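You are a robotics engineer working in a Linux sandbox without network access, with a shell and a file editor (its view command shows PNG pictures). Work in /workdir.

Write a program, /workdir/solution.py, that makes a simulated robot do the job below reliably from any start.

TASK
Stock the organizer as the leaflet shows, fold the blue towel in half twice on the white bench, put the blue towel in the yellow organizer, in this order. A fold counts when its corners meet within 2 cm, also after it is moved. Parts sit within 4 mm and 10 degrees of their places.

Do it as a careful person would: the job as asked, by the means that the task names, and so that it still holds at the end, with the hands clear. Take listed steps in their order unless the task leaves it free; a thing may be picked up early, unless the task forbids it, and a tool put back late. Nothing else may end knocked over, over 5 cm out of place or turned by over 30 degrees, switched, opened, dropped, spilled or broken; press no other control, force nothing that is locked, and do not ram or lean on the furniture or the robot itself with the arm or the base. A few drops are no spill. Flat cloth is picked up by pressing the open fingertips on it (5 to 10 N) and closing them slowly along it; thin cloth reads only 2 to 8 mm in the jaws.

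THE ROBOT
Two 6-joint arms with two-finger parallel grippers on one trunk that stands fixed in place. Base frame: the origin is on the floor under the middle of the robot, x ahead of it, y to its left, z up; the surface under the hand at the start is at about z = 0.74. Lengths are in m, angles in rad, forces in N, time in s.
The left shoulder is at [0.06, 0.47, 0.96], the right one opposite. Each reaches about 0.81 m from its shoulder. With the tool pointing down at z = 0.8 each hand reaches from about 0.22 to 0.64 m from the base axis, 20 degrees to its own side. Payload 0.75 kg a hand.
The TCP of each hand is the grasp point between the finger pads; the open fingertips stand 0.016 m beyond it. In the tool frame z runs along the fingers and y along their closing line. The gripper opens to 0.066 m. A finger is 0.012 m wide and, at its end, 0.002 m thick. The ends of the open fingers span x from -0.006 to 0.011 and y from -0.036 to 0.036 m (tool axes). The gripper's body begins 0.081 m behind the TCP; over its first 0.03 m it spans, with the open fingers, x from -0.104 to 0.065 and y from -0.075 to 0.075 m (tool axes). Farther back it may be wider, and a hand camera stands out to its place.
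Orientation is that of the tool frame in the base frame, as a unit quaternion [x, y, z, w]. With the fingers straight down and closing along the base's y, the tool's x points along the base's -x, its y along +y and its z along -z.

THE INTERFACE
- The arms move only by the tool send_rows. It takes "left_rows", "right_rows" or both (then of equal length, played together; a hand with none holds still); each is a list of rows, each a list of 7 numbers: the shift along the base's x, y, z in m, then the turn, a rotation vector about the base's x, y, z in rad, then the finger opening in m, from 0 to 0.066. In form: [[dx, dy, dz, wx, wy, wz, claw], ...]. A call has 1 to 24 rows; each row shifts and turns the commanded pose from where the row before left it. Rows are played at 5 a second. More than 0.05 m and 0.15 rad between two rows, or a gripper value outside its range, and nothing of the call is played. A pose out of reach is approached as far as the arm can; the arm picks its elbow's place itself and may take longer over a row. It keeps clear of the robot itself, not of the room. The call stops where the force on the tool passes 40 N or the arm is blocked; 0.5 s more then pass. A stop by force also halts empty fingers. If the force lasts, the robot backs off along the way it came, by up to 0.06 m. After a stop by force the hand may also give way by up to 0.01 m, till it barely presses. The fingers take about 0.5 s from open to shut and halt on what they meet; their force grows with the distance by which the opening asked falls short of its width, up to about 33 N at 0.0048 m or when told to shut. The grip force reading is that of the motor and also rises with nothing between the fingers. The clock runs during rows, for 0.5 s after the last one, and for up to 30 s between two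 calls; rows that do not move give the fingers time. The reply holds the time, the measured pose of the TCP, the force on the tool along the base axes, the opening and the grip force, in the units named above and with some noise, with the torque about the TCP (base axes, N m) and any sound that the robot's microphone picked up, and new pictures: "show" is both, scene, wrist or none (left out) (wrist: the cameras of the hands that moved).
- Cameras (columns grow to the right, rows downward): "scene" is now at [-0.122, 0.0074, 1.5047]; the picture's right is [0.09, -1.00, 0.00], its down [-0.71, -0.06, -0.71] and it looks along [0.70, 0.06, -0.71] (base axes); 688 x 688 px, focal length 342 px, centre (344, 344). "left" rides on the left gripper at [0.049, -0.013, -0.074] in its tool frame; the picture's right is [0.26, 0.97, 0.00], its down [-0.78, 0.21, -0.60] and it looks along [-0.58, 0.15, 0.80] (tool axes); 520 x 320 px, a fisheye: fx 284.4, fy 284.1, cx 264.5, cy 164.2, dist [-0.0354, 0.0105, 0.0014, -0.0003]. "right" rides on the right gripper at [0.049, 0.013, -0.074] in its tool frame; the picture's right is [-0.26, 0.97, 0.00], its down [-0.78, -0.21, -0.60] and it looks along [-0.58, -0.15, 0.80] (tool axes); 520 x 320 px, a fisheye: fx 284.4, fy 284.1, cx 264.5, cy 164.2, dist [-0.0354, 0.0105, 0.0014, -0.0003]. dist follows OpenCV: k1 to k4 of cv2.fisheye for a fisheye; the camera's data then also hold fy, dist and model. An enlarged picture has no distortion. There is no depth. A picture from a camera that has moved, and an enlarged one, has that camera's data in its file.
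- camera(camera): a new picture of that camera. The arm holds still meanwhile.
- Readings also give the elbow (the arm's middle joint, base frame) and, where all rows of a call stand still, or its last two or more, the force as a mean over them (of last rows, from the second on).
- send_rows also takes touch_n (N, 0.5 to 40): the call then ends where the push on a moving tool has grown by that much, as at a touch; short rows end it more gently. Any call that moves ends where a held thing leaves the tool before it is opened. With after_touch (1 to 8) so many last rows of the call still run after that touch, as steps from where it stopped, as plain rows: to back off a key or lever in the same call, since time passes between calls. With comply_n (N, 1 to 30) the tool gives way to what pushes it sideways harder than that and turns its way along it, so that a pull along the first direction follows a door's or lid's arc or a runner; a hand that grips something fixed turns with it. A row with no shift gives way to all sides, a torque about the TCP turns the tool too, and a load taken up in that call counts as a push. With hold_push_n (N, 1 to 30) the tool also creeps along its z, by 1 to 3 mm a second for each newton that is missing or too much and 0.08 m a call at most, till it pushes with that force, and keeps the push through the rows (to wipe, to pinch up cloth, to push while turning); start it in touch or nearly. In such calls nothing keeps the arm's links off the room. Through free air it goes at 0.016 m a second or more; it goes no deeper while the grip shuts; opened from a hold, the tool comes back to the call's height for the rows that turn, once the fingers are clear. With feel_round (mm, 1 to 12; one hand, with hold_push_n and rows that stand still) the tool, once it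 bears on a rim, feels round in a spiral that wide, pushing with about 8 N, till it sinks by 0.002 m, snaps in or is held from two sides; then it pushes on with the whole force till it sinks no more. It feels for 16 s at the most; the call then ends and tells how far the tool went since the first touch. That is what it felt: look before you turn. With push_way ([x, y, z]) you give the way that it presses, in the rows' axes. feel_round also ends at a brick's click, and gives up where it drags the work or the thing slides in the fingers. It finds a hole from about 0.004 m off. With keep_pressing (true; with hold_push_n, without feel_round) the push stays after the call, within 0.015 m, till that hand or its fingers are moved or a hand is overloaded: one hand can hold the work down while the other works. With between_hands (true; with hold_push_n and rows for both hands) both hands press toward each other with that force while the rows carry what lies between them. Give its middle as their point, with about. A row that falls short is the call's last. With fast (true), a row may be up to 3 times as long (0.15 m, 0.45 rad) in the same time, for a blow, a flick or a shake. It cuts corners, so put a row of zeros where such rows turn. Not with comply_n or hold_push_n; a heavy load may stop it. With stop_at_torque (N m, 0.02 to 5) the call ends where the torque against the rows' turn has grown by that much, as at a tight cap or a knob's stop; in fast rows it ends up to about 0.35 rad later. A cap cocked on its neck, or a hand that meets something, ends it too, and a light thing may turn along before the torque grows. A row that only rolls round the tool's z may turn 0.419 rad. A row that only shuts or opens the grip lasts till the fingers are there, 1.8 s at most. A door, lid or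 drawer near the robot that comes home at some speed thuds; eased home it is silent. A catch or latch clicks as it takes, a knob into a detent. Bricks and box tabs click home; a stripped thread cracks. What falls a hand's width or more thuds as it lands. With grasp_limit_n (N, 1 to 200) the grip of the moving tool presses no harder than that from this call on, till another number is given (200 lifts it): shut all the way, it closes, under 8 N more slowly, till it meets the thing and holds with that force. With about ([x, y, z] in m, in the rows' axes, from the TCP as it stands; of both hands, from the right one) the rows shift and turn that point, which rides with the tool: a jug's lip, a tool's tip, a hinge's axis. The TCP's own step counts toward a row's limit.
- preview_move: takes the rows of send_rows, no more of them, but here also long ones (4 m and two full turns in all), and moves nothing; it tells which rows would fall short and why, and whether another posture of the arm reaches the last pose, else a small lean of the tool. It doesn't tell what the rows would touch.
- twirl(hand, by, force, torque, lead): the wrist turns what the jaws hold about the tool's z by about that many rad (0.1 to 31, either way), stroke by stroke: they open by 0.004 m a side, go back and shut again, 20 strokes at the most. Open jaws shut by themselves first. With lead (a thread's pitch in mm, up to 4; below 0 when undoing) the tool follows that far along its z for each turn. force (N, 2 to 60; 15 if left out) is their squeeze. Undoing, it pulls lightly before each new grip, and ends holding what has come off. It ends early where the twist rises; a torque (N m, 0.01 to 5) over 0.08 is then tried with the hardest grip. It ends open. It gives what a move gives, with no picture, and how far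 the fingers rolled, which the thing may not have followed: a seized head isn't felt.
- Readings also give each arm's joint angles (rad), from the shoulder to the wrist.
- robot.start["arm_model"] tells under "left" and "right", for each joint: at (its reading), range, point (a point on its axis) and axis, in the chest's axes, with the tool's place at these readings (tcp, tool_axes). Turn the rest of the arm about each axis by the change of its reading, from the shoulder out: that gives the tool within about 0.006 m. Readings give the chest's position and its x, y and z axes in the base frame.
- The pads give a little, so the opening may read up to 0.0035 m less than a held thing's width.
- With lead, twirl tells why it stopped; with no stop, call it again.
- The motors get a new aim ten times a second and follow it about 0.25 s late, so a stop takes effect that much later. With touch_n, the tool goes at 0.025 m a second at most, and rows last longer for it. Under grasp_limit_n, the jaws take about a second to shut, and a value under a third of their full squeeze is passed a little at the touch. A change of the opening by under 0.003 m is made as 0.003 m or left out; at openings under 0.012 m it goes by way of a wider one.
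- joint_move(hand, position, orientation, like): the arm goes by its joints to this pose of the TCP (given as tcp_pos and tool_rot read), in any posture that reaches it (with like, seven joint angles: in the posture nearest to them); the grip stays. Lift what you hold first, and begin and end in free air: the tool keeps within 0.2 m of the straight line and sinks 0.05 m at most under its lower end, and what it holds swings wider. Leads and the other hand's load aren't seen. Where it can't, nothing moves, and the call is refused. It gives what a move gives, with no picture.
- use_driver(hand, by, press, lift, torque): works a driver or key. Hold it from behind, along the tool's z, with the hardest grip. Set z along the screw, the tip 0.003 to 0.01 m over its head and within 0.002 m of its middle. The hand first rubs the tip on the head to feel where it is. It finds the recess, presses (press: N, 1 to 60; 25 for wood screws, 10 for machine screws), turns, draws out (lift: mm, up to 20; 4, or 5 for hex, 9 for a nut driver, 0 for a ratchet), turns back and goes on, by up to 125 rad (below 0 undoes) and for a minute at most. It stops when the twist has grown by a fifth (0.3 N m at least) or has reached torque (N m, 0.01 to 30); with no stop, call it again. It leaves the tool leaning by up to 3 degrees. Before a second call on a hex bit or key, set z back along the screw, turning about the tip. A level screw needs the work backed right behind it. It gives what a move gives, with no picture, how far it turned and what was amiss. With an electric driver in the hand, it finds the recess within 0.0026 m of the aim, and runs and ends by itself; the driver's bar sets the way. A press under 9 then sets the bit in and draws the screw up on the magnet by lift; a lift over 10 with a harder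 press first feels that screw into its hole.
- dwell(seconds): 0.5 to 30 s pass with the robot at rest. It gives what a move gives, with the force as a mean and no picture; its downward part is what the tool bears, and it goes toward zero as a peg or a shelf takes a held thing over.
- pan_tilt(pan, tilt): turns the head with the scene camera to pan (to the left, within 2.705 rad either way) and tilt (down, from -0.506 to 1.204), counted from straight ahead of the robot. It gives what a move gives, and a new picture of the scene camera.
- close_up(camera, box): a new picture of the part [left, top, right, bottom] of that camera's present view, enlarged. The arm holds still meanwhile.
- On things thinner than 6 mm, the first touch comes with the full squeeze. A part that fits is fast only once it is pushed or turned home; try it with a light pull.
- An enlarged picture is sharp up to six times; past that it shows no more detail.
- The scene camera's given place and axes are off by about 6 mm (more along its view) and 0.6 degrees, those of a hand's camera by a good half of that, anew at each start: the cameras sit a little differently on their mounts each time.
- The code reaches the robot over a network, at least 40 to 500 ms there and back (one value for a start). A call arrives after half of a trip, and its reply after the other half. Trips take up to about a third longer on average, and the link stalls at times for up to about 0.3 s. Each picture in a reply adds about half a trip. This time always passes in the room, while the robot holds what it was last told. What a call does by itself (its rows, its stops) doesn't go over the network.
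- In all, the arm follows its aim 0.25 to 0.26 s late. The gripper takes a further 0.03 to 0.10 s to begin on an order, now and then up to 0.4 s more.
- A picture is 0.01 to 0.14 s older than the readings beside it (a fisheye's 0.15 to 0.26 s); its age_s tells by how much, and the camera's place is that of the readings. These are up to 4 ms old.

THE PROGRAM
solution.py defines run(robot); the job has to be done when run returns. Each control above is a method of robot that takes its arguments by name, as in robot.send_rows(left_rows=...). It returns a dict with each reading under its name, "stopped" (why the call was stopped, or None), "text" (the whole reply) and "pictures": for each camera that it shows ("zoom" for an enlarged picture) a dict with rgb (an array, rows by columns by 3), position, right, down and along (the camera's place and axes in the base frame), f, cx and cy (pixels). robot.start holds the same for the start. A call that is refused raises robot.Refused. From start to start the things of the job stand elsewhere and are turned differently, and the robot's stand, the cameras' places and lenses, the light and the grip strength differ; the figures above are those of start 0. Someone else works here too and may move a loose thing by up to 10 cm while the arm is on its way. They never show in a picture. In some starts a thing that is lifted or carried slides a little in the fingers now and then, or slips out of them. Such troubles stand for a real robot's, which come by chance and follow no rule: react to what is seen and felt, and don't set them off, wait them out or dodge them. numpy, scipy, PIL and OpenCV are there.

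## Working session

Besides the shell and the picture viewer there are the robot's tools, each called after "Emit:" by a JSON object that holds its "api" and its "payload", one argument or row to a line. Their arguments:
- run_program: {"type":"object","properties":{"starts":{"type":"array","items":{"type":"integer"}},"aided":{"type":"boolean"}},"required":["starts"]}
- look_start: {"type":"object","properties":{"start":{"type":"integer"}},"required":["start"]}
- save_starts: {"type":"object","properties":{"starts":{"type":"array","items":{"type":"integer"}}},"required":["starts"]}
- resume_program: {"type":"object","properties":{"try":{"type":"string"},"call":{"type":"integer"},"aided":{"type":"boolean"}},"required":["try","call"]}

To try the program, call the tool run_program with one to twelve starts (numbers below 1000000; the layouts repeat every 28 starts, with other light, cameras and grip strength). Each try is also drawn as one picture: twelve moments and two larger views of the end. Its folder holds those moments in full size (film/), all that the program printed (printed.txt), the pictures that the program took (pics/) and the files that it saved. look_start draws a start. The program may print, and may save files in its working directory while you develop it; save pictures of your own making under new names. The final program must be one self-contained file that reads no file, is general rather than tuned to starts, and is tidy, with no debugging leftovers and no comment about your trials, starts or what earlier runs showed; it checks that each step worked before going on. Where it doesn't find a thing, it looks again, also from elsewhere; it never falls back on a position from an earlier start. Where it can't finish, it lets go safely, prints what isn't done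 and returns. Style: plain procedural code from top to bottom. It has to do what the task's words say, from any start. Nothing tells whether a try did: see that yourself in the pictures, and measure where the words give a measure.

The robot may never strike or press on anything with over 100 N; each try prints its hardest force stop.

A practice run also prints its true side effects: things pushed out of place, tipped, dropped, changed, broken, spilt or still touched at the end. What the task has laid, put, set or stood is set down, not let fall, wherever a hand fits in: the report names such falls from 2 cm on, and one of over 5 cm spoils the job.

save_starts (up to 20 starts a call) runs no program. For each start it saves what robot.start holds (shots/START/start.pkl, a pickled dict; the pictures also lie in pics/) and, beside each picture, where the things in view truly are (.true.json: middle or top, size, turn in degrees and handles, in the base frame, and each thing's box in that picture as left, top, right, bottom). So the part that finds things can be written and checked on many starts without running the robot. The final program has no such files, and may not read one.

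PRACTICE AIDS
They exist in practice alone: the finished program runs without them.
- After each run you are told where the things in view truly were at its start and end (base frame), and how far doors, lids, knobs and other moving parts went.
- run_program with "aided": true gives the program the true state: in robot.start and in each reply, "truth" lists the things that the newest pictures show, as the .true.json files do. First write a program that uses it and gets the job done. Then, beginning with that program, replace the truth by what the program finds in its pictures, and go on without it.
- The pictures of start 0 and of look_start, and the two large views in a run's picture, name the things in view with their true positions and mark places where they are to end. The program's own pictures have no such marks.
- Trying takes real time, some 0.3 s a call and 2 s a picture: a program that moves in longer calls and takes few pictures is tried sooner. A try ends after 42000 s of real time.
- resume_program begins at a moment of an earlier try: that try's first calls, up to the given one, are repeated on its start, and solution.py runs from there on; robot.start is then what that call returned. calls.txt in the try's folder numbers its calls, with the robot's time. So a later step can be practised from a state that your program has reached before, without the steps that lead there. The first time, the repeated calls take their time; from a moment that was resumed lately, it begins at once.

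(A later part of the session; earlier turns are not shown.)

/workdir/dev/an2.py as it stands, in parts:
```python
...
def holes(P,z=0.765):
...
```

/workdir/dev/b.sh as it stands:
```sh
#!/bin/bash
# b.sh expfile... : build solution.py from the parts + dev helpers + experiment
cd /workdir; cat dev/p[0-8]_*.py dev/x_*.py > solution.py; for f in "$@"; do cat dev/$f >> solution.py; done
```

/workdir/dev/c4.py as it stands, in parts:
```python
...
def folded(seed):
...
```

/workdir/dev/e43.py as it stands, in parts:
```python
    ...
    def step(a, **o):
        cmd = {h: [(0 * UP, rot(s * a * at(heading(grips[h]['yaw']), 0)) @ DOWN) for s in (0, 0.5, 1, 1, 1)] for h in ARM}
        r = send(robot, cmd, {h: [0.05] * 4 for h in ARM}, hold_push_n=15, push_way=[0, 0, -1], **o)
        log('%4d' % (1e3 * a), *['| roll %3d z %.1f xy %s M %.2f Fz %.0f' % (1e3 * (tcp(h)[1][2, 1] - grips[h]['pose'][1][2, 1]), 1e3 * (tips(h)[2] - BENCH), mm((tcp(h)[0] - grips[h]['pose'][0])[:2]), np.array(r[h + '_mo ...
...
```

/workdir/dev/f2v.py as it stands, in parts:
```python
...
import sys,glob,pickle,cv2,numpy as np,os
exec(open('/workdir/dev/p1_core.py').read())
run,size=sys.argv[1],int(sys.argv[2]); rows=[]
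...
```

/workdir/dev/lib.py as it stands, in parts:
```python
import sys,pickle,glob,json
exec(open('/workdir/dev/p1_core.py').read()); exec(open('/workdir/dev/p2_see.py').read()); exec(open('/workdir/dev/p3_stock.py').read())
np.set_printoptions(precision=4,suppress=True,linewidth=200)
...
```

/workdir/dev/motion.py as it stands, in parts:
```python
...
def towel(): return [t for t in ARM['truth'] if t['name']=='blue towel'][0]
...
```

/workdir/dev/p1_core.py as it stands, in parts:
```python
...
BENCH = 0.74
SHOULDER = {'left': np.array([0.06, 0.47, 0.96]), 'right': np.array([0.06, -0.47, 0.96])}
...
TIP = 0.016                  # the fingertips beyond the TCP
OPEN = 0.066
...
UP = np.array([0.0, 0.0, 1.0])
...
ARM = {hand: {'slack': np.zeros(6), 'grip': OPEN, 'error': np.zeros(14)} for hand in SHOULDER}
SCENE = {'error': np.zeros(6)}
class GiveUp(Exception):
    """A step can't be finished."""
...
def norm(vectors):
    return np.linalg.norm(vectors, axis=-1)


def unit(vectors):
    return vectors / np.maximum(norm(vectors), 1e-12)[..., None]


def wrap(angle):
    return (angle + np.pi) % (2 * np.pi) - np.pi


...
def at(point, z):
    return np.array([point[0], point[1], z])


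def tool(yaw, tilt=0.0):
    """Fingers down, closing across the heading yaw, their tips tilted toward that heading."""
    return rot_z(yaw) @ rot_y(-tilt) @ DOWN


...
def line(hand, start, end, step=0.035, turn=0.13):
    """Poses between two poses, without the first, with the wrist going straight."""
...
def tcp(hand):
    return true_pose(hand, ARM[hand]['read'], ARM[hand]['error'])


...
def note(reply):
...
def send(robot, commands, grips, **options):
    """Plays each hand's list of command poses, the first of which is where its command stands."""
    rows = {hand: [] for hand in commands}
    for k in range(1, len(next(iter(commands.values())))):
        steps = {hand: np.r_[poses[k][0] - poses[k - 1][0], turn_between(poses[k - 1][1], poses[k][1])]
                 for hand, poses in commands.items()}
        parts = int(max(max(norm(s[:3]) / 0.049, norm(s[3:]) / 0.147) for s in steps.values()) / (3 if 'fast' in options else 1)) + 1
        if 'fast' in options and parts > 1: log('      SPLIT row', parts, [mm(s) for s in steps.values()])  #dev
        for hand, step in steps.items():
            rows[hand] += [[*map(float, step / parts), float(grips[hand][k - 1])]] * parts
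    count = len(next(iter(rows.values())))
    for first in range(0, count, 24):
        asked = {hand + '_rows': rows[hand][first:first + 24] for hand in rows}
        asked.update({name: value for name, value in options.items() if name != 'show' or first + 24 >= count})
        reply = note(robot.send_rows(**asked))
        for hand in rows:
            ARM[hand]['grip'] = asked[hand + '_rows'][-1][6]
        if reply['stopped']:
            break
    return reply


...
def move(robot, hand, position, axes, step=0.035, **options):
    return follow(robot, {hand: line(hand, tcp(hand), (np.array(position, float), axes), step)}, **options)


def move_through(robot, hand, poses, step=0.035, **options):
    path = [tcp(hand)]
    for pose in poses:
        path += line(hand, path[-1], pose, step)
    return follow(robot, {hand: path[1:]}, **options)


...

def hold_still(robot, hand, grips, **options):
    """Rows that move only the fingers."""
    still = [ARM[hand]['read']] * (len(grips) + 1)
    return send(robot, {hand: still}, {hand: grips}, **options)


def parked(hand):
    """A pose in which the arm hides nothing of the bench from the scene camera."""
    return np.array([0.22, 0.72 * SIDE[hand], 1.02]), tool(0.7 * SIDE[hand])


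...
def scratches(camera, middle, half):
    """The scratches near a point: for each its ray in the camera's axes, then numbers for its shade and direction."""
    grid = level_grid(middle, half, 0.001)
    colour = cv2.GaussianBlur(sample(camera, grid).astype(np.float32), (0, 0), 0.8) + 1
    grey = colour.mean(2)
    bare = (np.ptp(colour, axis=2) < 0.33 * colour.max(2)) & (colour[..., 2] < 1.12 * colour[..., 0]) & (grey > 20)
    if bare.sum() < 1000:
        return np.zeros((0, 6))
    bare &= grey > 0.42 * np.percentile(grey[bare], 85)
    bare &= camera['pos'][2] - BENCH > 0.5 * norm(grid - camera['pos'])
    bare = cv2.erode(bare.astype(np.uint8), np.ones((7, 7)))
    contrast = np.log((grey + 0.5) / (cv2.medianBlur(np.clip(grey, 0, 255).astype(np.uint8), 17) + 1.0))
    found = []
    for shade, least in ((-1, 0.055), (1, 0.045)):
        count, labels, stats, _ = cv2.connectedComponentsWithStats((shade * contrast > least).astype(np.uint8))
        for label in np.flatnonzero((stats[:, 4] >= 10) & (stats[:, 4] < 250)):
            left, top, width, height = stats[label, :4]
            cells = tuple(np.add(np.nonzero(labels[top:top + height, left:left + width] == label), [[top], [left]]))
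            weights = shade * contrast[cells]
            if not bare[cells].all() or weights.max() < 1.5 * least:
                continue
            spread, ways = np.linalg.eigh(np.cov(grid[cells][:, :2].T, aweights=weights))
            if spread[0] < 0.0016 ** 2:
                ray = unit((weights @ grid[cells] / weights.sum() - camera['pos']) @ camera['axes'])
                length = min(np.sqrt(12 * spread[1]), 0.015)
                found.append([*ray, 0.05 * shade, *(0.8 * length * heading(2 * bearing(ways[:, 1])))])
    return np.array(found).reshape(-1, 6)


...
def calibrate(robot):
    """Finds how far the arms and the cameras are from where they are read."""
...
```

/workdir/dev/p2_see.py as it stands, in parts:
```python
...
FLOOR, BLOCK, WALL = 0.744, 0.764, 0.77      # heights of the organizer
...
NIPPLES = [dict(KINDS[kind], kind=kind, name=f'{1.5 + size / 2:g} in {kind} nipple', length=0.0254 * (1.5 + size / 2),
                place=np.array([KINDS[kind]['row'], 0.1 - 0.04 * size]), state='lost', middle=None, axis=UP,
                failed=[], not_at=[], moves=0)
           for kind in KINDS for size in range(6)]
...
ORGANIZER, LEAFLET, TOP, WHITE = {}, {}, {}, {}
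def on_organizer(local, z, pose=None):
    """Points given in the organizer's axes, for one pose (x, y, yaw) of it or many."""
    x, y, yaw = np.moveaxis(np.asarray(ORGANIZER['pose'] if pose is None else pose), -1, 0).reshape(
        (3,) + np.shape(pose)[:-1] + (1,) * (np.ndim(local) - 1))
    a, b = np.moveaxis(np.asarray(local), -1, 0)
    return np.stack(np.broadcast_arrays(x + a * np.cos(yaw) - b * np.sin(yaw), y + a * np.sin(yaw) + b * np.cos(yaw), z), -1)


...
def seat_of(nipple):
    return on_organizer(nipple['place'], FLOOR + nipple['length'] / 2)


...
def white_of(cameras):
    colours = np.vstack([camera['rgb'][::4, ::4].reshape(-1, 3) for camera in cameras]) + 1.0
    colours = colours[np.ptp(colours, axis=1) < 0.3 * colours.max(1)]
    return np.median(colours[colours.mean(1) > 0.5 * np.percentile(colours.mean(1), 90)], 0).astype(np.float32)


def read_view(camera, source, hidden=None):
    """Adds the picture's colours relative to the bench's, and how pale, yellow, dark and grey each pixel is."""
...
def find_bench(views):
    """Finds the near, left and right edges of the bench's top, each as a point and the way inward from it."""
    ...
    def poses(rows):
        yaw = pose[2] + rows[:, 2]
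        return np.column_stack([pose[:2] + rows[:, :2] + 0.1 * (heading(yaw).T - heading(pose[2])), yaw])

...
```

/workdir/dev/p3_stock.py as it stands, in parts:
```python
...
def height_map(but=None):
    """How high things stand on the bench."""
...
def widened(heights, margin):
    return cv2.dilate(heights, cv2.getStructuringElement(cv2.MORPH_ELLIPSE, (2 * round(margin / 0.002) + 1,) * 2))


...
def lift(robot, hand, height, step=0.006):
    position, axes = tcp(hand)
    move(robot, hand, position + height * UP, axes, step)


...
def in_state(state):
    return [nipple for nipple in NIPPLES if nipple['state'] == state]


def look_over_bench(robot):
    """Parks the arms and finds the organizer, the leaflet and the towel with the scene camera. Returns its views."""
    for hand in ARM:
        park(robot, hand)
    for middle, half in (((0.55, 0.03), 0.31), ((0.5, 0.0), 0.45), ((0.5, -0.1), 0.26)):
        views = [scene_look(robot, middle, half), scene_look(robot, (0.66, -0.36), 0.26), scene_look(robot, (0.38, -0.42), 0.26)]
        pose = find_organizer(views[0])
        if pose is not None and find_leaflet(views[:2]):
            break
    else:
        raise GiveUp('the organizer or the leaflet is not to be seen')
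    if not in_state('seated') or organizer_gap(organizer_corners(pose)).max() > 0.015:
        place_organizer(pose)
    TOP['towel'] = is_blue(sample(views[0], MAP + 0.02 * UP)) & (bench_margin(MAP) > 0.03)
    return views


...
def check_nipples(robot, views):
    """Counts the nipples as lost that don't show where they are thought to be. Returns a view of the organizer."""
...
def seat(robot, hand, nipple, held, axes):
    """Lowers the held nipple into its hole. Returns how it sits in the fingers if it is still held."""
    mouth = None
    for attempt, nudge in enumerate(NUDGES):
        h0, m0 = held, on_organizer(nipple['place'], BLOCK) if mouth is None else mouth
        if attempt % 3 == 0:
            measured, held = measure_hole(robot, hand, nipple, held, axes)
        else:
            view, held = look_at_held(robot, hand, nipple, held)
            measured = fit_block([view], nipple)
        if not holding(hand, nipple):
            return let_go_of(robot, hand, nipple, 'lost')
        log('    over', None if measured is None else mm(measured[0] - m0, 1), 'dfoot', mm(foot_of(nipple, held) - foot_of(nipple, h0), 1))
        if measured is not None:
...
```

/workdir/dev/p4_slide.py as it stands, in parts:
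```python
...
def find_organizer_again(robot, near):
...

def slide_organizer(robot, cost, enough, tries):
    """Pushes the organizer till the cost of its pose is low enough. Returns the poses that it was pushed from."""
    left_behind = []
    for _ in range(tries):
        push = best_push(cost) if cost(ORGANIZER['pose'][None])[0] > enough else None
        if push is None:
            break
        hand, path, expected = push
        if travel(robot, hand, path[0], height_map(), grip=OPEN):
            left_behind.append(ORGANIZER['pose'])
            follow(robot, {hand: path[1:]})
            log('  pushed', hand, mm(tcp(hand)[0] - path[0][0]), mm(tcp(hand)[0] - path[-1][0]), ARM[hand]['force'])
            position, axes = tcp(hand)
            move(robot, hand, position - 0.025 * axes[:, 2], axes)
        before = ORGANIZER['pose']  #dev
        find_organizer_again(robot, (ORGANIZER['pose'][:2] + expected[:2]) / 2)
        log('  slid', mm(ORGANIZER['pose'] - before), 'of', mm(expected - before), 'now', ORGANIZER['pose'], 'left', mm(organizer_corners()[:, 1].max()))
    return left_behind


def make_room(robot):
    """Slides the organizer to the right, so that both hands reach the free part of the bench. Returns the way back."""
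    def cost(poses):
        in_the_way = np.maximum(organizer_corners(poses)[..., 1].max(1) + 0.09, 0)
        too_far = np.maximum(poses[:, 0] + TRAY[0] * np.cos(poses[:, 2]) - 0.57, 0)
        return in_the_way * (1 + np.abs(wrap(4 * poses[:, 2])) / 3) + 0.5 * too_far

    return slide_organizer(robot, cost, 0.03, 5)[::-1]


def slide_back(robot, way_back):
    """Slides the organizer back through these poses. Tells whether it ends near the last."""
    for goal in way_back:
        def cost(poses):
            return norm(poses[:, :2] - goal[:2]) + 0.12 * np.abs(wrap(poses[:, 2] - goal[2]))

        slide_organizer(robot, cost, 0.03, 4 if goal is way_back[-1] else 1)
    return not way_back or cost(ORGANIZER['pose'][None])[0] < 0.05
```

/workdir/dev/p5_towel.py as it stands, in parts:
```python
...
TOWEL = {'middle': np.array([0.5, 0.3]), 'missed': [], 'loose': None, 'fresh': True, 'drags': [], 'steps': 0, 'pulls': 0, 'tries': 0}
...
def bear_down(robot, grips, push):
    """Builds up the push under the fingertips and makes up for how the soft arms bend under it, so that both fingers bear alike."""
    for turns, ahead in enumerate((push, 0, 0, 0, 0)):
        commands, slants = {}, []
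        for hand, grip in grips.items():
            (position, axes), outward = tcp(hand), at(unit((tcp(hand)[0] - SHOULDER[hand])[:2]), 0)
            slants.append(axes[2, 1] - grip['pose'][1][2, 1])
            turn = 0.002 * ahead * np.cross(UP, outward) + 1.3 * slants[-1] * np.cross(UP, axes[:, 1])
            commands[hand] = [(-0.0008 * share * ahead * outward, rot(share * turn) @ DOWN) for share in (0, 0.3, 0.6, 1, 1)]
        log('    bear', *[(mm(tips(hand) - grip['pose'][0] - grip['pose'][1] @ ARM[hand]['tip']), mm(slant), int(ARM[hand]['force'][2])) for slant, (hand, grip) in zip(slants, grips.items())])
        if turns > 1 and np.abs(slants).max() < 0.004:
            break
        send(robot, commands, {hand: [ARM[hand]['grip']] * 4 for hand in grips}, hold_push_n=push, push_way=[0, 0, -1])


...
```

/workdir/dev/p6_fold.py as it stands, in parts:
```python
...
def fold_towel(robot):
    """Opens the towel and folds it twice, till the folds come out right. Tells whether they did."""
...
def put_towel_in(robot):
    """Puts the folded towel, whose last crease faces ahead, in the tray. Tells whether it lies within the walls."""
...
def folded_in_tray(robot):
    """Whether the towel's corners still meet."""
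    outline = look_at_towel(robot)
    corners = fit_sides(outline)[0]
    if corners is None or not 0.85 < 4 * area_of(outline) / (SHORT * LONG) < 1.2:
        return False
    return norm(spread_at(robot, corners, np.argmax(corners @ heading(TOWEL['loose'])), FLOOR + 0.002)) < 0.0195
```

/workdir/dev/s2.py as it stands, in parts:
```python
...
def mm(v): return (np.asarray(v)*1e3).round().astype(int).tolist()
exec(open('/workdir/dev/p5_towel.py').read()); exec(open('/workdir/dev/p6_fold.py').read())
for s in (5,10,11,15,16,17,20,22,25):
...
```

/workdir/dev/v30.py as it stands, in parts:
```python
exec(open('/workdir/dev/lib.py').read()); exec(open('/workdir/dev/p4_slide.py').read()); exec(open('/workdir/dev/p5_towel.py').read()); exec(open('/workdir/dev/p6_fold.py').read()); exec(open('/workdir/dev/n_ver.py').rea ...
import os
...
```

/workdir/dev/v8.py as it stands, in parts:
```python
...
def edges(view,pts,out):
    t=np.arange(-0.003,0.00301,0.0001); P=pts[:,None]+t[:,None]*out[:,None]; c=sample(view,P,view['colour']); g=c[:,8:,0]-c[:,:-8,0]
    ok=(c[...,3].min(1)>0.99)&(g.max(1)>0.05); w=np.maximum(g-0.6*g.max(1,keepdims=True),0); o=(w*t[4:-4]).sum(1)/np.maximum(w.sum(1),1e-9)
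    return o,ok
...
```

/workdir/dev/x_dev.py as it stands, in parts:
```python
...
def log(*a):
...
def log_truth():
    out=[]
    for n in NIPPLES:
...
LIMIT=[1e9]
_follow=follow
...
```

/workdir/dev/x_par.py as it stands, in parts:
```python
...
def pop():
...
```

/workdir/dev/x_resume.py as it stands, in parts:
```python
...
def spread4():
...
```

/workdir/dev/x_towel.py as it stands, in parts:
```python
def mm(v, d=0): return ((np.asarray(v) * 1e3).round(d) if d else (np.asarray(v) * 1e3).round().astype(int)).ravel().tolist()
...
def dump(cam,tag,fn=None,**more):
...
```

```bash
cd /workdir; python3 - <<'EOF'
def rep(fn, *pairs):
    s = open(fn).read()
    for a, b in pairs:
        assert s.count(a) == 1, (fn, a, s.count(a))
        s = s.replace(a, b)
    open(fn, 'w').write(s)
rep('dev/p4_slide.py',
 ('''def slide_organizer(robot, cost, enough, tries):
    """Pushes the organizer till the cost of its pose is low enough. Returns the poses that it was pushed from."""
    left_behind = []
''', '''def slide_organizer(robot, cost, tries, left_behind):
    """Pushes the organizer till the cost of its pose is low, adding the poses that it is pushed from to a list."""
'''),
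 ("[0] > enough else None", "[0] > 0.03 else None"),
 ("    return left_behind\n", ""),
 ('''def make_room(robot):
    """Slides the organizer to the right, so that both hands reach the free part of the bench. Returns the way back."""
''', '''def make_room(robot, way_back):
    """Slides the organizer to the right, so that both hands reach the free part of the bench, and notes the way back."""
'''),
 ("    return slide_organizer(robot, cost, 0.03, 5)[::-1]\n", "    look_over_bench(robot)\n    slide_organizer(robot, cost, 5, way_back)\n"),
 ('''    """Slides the organizer back through these poses. Tells whether it ends near the last."""
    for goal in way_back:
        def cost(poses):
            return norm(poses[:, :2] - goal[:2]) + 0.12 * np.abs(wrap(poses[:, 2] - goal[2]))

        slide_organizer(robot, cost, 0.03, 4 if goal is way_back[-1] else 1)
    return not way_back or cost(ORGANIZER['pose'][None])[0] < 0.05
''', '''    """Slides the organizer back through the poses that it was pushed from. Tells whether it ends near the first."""
    def cost(poses):
        return norm(poses[:, :2] - way_back[-1][:2]) + 0.12 * np.abs(wrap(poses[:, 2] - way_back[-1][2]))

    while way_back:
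        slide_organizer(robot, cost, 1 if way_back[1:] else 4, [])
        if not way_back[1:]:
            return cost(ORGANIZER['pose'][None])[0] < 0.05
        way_back.pop()
    return True
'''))
rep('dev/p1_core.py',
 ("for s in steps.values()) / (3 if 'fast' in options else 1)) + 1\n        if 'fast' in options and parts > 1: log('      SPLIT row', parts, [mm(s) for s in steps.values()])  #dev\n", "for s in steps.values())) + 1\n"))
rep('dev/p3_stock.py',
 ("        h0, m0 = held, on_organizer(nipple['place'], BLOCK) if mouth is None else mouth\n", "        h0, m0 = held, on_organizer(nipple['place'], BLOCK) if mouth is None else mouth  #dev\n"))
open('dev/p0_head.py', 'w').write('''"""Stocks the organizer with the pipe nipples, folds the blue towel in half twice and puts it in the organizer's tray.

The arms and the cameras are first calibrated against each other on the bench's scratches. The nipples are then taken one by
one and lowered into their holes under the hands' cameras. For the towel the organizer is slid aside, and back at the end.
The towel is spread by two corners; for each fold both hands pinch it on its middle line, lift it and lay it down again.
Each fold is measured in the pictures, and the towel is spread anew if its corners don't meet.
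"""
''')
open('dev/p7_main.py', 'w').write('''

# ---------------------------------------------------------------- the job

def get_ready(robot):
    """Calibrates, learns the bench's colour and finds its edges. Returns the right hand's views of it."""
    cameras = calibrate(robot)
    follow(robot, {hand: line(hand, tcp(hand), (tcp(hand)[0] + 0.1 * UP, tool(0)), 0.045) for hand in ARM})
    follow(robot, {hand: line(hand, tcp(hand), parked(hand), 0.045) for hand in ARM})
    WHITE.update(scene=white_of(SCENE['bench']), left=white_of(cameras['left']), right=white_of(cameras['right']))
    find_bench([read_view(camera, 'scene') for camera in SCENE['bench']])
    fingers = cv2.dilate(ARM['right']['fingers'].astype(np.uint8), np.ones((5, 5)))
    return [read_view(camera, 'right', fingers) for camera in cameras['right']]


def map_obstacles(robot):
    """Notes where the organizer stands now, and what the hands have to keep clear of while they handle the towel."""
    find_organizer_again(robot, ORGANIZER['pose'][:2])
    TOP['towel'] = False
    TOP['heights'] = widened(height_map(), 0.012)


def stow_towel(robot):
    """Folds the towel and puts it in the tray, and once more if it comes apart on the way. Tells whether it lies there folded."""
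    map_obstacles(robot)
    while fold_towel(robot):
        map_obstacles(robot)
        inside = put_towel_in(robot)
        good = inside and folded_in_tray(robot)
        log('IN', inside, good, spread4())
        if good:
            return True
    return False


def let_go_safely(robot):
    """Lowers what the hands hold till it is borne, opens them and raises them."""
    for hand, arm in ARM.items():
        if arm['grip'] == 0 and arm['width'] > 0.0008:
            position, axes = tcp(hand)
            move(robot, hand, at(position, min(position[2], WALL + TIP)), axes, 0.02, touch_n=12)
        if arm['grip'] < OPEN:
            hold_still(robot, hand, [min(arm['width'] + 0.015, OPEN)] * 2)
        if tcp(hand)[0][2] < BENCH + 0.15:
            lift(robot, hand, 0.1, 0.02)
        arm.pop('tip', None)
    for nipple in in_state('held'):
        nipple['state'] = 'lost'


def persevere(robot, step, *arguments):
    """Carries out a step, and after a trouble lets go and begins it anew. Returns its result, or None."""
    for _ in range(3):
        try:
            return step(robot, *arguments)
        except (GiveUp, robot.Refused, ValueError, IndexError) as trouble:
            print(f'Trouble in {step.__name__}: {trouble}')
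            log('TROUBLE', __import__('traceback').format_exc())
            let_go_safely(robot)
    return None


def last_look(robot):
    """Takes the hands clear and sees whether the nipples still stand in their holes."""
    check_nipples(robot, look_over_bench(robot))


def run(robot):
    note(robot.start)
    stowed, in_place, way_back = False, True, []
    hand_views = persevere(robot, get_ready)
    if hand_views is not None:
        persevere(robot, stock_organizer, hand_views)
    if 'pose' in ORGANIZER:
        log('STOCKED', len(in_state('seated'))); log_truth()
        persevere(robot, make_room, way_back)
        stowed = persevere(robot, stow_towel)
        in_place = persevere(robot, slide_back, way_back)
        persevere(robot, last_look)
    undone = [f'the {nipple["name"]} is not in its hole' for nipple in NIPPLES if nipple['state'] != 'seated']
    undone += ['the towel does not lie folded in the organizer'] * (not stowed)
    undone += ['the organizer is not back in its place'] * (not in_place)
    print('Not done: ' + '; '.join(undone) + '.' if undone else 'Done.')
''')
open('dev/e70.py', 'w').write('''
class TimeUp(Exception): pass
def follow(robot, paths, grip=None, **o):
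    if TRUTH.get('time', 0) > LIMIT[0]: LIMIT[0] = 1e9; raise TimeUp()
    return _follow(robot, paths, grip, **o)
_run = run; _stow = stow_towel
def stow_towel(robot):
    LIMIT[0] = 1900
    try: return _stow(robot)
    except TimeUp: log('GIVEUP time limit'); let_go_safely(robot); return False
    finally: LIMIT[0] = 1e9
_getr = get_ready
def get_ready(robot):
    r = _getr(robot); log('READY', SCENE['error'], TOP['edges'])
    pickle.dump((ARM, SCENE), open('cal.pkl', 'wb'))
    return r
''')
open('dev/strip.py', 'w').write(r'''import ast, glob, re, collections
DEV = {'log', 'dump', 'snap', 'peek', 'tell', 'inspect', 'corner_dumps', 'keep', 'keep_views', 'log_truth', 'experiment', 'learn_offset'}
text = ''.join(open(f).read() for f in sorted(glob.glob('/workdir/dev/p[0-8]_*.py')))
text = ''.join(l for l in text.splitlines(True) if not l.rstrip().endswith('#dev'))
lines = text.split('\n')
cuts = [n for n in ast.walk(ast.parse(text)) if isinstance(n, ast.Expr) and isinstance(n.value, ast.Call) and getattr(n.value.func, 'id', '') in DEV]
touched = set()
for n in sorted(cuts, key=lambda n: (-n.lineno, -n.col_offset)):
    assert n.lineno == n.end_lineno
    l = lines[n.lineno - 1]; a, b = l[:n.col_offset], l[n.end_col_offset:]
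    if b.startswith('; '): b = b[2:]
    elif a.endswith('; '): a = a[:-2]
    lines[n.lineno - 1] = a + b; touched.add(n.lineno - 1)
text = '\n'.join(l for k, l in enumerate(lines) if l.strip() or k not in touched)
tree = ast.parse(text)
used = collections.Counter(n.id for n in ast.walk(tree) if isinstance(n, ast.Name) and isinstance(n.ctx, ast.Load))
import builtins
defined = {n.name for n in ast.walk(tree) if isinstance(n, (ast.FunctionDef, ast.ClassDef))} | {n.id for n in ast.walk(tree) if isinstance(n, ast.Name) and isinstance(n.ctx, ast.Store)} | {n.arg for n in ast.walk(tree) if isinstance(n, ast.arg)} | {n.name for n in ast.walk(tree) if isinstance(n, ast.ExceptHandler)} | {(a.asname or a.name) for n in ast.walk(tree) if isinstance(n, (ast.Import, ast.ImportFrom)) for a in n.names}
print('undefined', [u for u in used if u not in defined and not hasattr(builtins, u)])
print('unused top', [n.name for n in tree.body if isinstance(n, ast.FunctionDef) and not used[n.name] and n.name != 'run'], [t.id for n in tree.body if isinstance(n, ast.Assign) for t in ast.walk(n.targets[0]) if isinstance(t, ast.Name) and not used[t.id]])
for f in tree.body:
    if isinstance(f, ast.FunctionDef):
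        loads = {n.id for n in ast.walk(f) if isinstance(n, ast.Name) and isinstance(n.ctx, ast.Load)}
        idle = ({n.id for n in ast.walk(f) if isinstance(n, ast.Name) and isinstance(n.ctx, ast.Store)} | {n.arg for n in ast.walk(f) if isinstance(n, ast.arg)}) - loads - {'_'}
        if idle: print('unused in', f.name, idle)
print('dups', [k for k, c in collections.Counter(n.name for n in tree.body if isinstance(n, ast.FunctionDef)).items() if c > 1])
print('semicolons', [l for l in text.split('\n') if '; ' in l and '"""' not in l][:10])
print('long', [(k + 1, len(l)) for k, l in enumerate(text.split('\n')) if len(l) > 140])
open('/workdir/final.py', 'w').write(text); print(len(text.split('\n')), 'lines', len(text), 'chars')
''')
EOF
python3 dev/strip.py; cat dev/mock.py | head -70
```

```text
undefined []
unused top ['move_through', 'settle'] []
unused in scratches {'count'}
unused in bear_down {'position'}
dups []
semicolons ['The towel is spread by two corners; for each fold both hands pinch it on its middle line, lift it and lay it down again.', "    print('Not done: ' + '; '.join(undone) + '.' if undone else 'Done.')"]
long [(1258, 156), (1532, 141), (1663, 147), (1828, 151), (2028, 142), (2070, 148), (2074, 149), (2077, 154), (2160, 143), (2246, 142), (2487, 148), (2507, 142), (2531, 150), (2545, 142)]
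2745 lines 139484 chars
# mock.py start : dry-runs solution.py with a kinematic robot and stored pictures (catches python errors / row limits)
import sys,os,pickle,json,runpy,copy,glob,numpy as np,cv2
from scipy.spatial.transform import Rotation as Rot
s=int(sys.argv[1]); S=pickle.load(open(f'/workdir/shots/{s}/start.pkl','rb'))
S['truth']=json.load(open(f'/workdir/shots/{s}/pics/000_scene.true.json'))['things']+[{'name':'yellow organizer','top':[0.5,0,0.744],'yaw':-90}]
class Refused(Exception): pass
class Robot:
    Refused=Refused
    def __init__(s):
        s.start=S; s.t=0; s.n=0; s.pics=0
        s.P={h:[np.array(S[h+'_tcp_pos']),Rot.from_quat(S[h+'_tool_rot']),0.066] for h in('left','right')}
    def reply(s,show=()):
        s.n+=1
        if s.n>3000: raise SystemExit('too many calls')
        r={k:v for k,v in S.items() if k!='pictures'}; r.update(time=s.t,stopped=None,text='',pictures={})
        for h,(p,R,g) in s.P.items(): r.update({h+'_tcp_pos':list(p),h+'_tool_rot':list(R.as_quat()),h+'_grip_width':max(g,float(os.environ.get('W',0.002)))})
        for c in show:
            P=dict(S['pictures'][c]); s.pics+=1
            if c!='scene':
                M=s.P[c][1]*Rot.from_quat(S[c+'_tool_rot']).inv()
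                P['position']=s.P[c][0]+M.apply(np.array(P['position'])-S[c+'_tcp_pos'])
                for k in('right','down','along'): P[k]=M.apply(np.array(P[k]))
            r['pictures'][c]=P
        return r
    def send_rows(s,left_rows=None,right_rows=None,show=None,fast=False,**kw):
        bad=set(kw)-{'touch_n','hold_push_n','feel_round','grasp_limit_n','comply_n','push_way','after_touch','about','keep_pressing'}; assert not bad,bad
        json.dumps([left_rows,right_rows,kw]); hs=[]
        for h,rows in(('left',left_rows),('right',right_rows)):
            if rows is None: continue
            assert 1<=len(rows)<=24; hs.append(h); k=3 if fast else 1
            for r in rows:
                assert np.linalg.norm(r[:3])<=0.05*k and np.linalg.norm(r[3:6])<=0.15*k and 0<=r[6]<=0.066,r
                s.P[h]=[s.P[h][0]+r[:3],Rot.from_rotvec(r[3:6])*s.P[h][1],r[6]]
            n=len(rows)
        s.t+=0.2*n+0.8
        return s.reply({None:[],'none':[],'wrist':hs,'scene':['scene'],'both':hs+['scene']}[show])
    def pan_tilt(s,pan,tilt): return s.reply(['scene'])
    def camera(s,camera): return s.reply([camera])
    def preview_move(s,**k): return {"text":"ok"}
    def dwell(s,seconds): s.t+=seconds; return s.reply()
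    def close_up(s,camera,box):
        P=s.reply([camera])['pictures'][camera]; l,t,r,b=box; assert r>l>=0 and b>t>=0,box
        N=688 if camera=='scene' else 520; k=N/max(r-l,b-t)
        P['rgb']=cv2.resize(P['rgb'][t:b,l:r],None,fx=k,fy=k,interpolation=cv2.INTER_CUBIC); P.update(f=P['f']*k,cx=(P['cx']-l)*k,cy=(P['cy']-t)*k); P.pop('dist',None); P.pop('fy',None)
        return {'pictures':{'zoom':P},'stopped':None,'text':'','truth':S['truth']}
d=f'/tmp/mock/999_start{s}'; os.system(f'rm -rf {d}; mkdir -p {d}'); os.chdir(d)
R=Robot(); runpy.run_path('/workdir/solution.py')['run'](R); print('mock ok: calls',R.n,'sim s',round(R.t),'pics',R.pics)
```

```bash
cd /workdir; python3 - <<'EOF'
s = open('dev/p1_core.py').read()
a = s.index("def move_through"); b = s.index("def hold_still")
open('dev/x_dev.py', 'a').write('\n' + s[a:b])
s = s[:a] + s[b:]
s = s.replace("count, labels, stats, _ = cv2.connectedComponentsWithStats((shade", "_, labels, stats, _ = cv2.connectedComponentsWithStats((shade")
open('dev/p1_core.py', 'w').write(s)
s = open('dev/p5_towel.py').read()
s = s.replace("(position, axes), outward = tcp(hand), at(unit((tcp(hand)[0] - SHOULDER[hand])[:2]), 0)", "position, axes = tcp(hand)\n            outward = at(unit((position - SHOULDER[hand])[:2]), 0)")
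open('dev/p5_towel.py', 'w').write(s)
open('dev/t70.py', 'w').write('''
get_ready = begin
def stock_organizer(robot, v):
    look_over_bench(robot)
    for n in NIPPLES: n.update(state='seated', middle=seat_of(n), axis=UP)
    ARM['left']['grip'] = 0; ARM['left']['width'] = 0.002
    if not TOP.get('once'): TOP['once'] = 1; raise GiveUp('test')
_s = stow_towel
def stow_towel(robot):
    TOWEL['steps'] = 68; return _s(robot)
''')
EOF
python3 dev/strip.py; dev/b.sh e70.py t70.py; W=0.004 timeout 500 python3 dev/mock.py 0 2>&1 | tail; grep -E "TROUBLE|STOCKED|slid|Error|TOP" -A0 /tmp/mock/999_start0/log.txt | cut -c1-150 | head -30
```

```text
undefined []
unused top [] []
dups []
semicolons ['The towel is spread by two corners; for each fold both hands pinch it on its middle line, lift it and lay it down again.', "    print('Not done: ' + '; '.join(undone) + '.' if undone else 'Done.')"]
long [(1243, 156), (1517, 141), (1648, 147), (1813, 151), (2014, 142), (2056, 148), (2060, 149), (2063, 154), (2146, 143), (2232, 142), (2473, 148), (2493, 142), (2517, 150), (2531, 142)]
2731 lines 139026 chars
Trouble in stock_organizer: test
Not done: the 1.5 in brass nipple is not in its hole; the 2 in brass nipple is not in its hole; the 2.5 in brass nipple is not in its hole; the 3 in brass nipple is not in its hole; the 3.5 in brass nipple is not in its hole; the 4 in brass nipple is not in its hole; the 1.5 in black nipple is not in its hole; the 2 in black nipple is not in its hole; the 2.5 in black nipple is not in its hole; the 3 in black nipple is not in its hole; the 3.5 in black nipple is not in its hole; the 4 in black nipple is not in its hole; the towel does not lie folded in the organizer.
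mock ok: calls 75 sim s 140 pics 29
6 TROUBLE Traceback (most recent call last):
--
    if not TOP.get('once'): TOP['once'] = 1; raise GiveUp('test')
--
14 STOCKED 12
--
28   slid [0, 0, 0] of [23, -241, -100] now [0.4679 0.0223 0.1413] left [172]
--
43   slid [0, 0, 0] of [23, -241, -100] now [0.4679 0.0223 0.1413] left [172]
--
57   slid [0, 0, 0] of [23, -241, -100] now [0.4679 0.0223 0.1413] left [172]
--
71   slid [0, 0, 0] of [23, -241, -100] now [0.4679 0.0223 0.1413] left [172]
--
85   slid [0, 0, 0] of [23, -241, -100] now [0.4679 0.0223 0.1413] left [172]
--
85 TOP 0 drag 0.00 0.36 [449, 367, 741, 412, 284, 764, 518, 239, 741, 595, 463, 741]
--
111 TOP 1 drag 0.00 0.36 [449, 367, 741, 412, 284, 764, 518, 239, 741, 595, 463, 741]
```

```bash
cd /workdir; wc -l dev/p*_*.py | tail -1; dev/b.sh e70.py
```

```text
  2803 total
```

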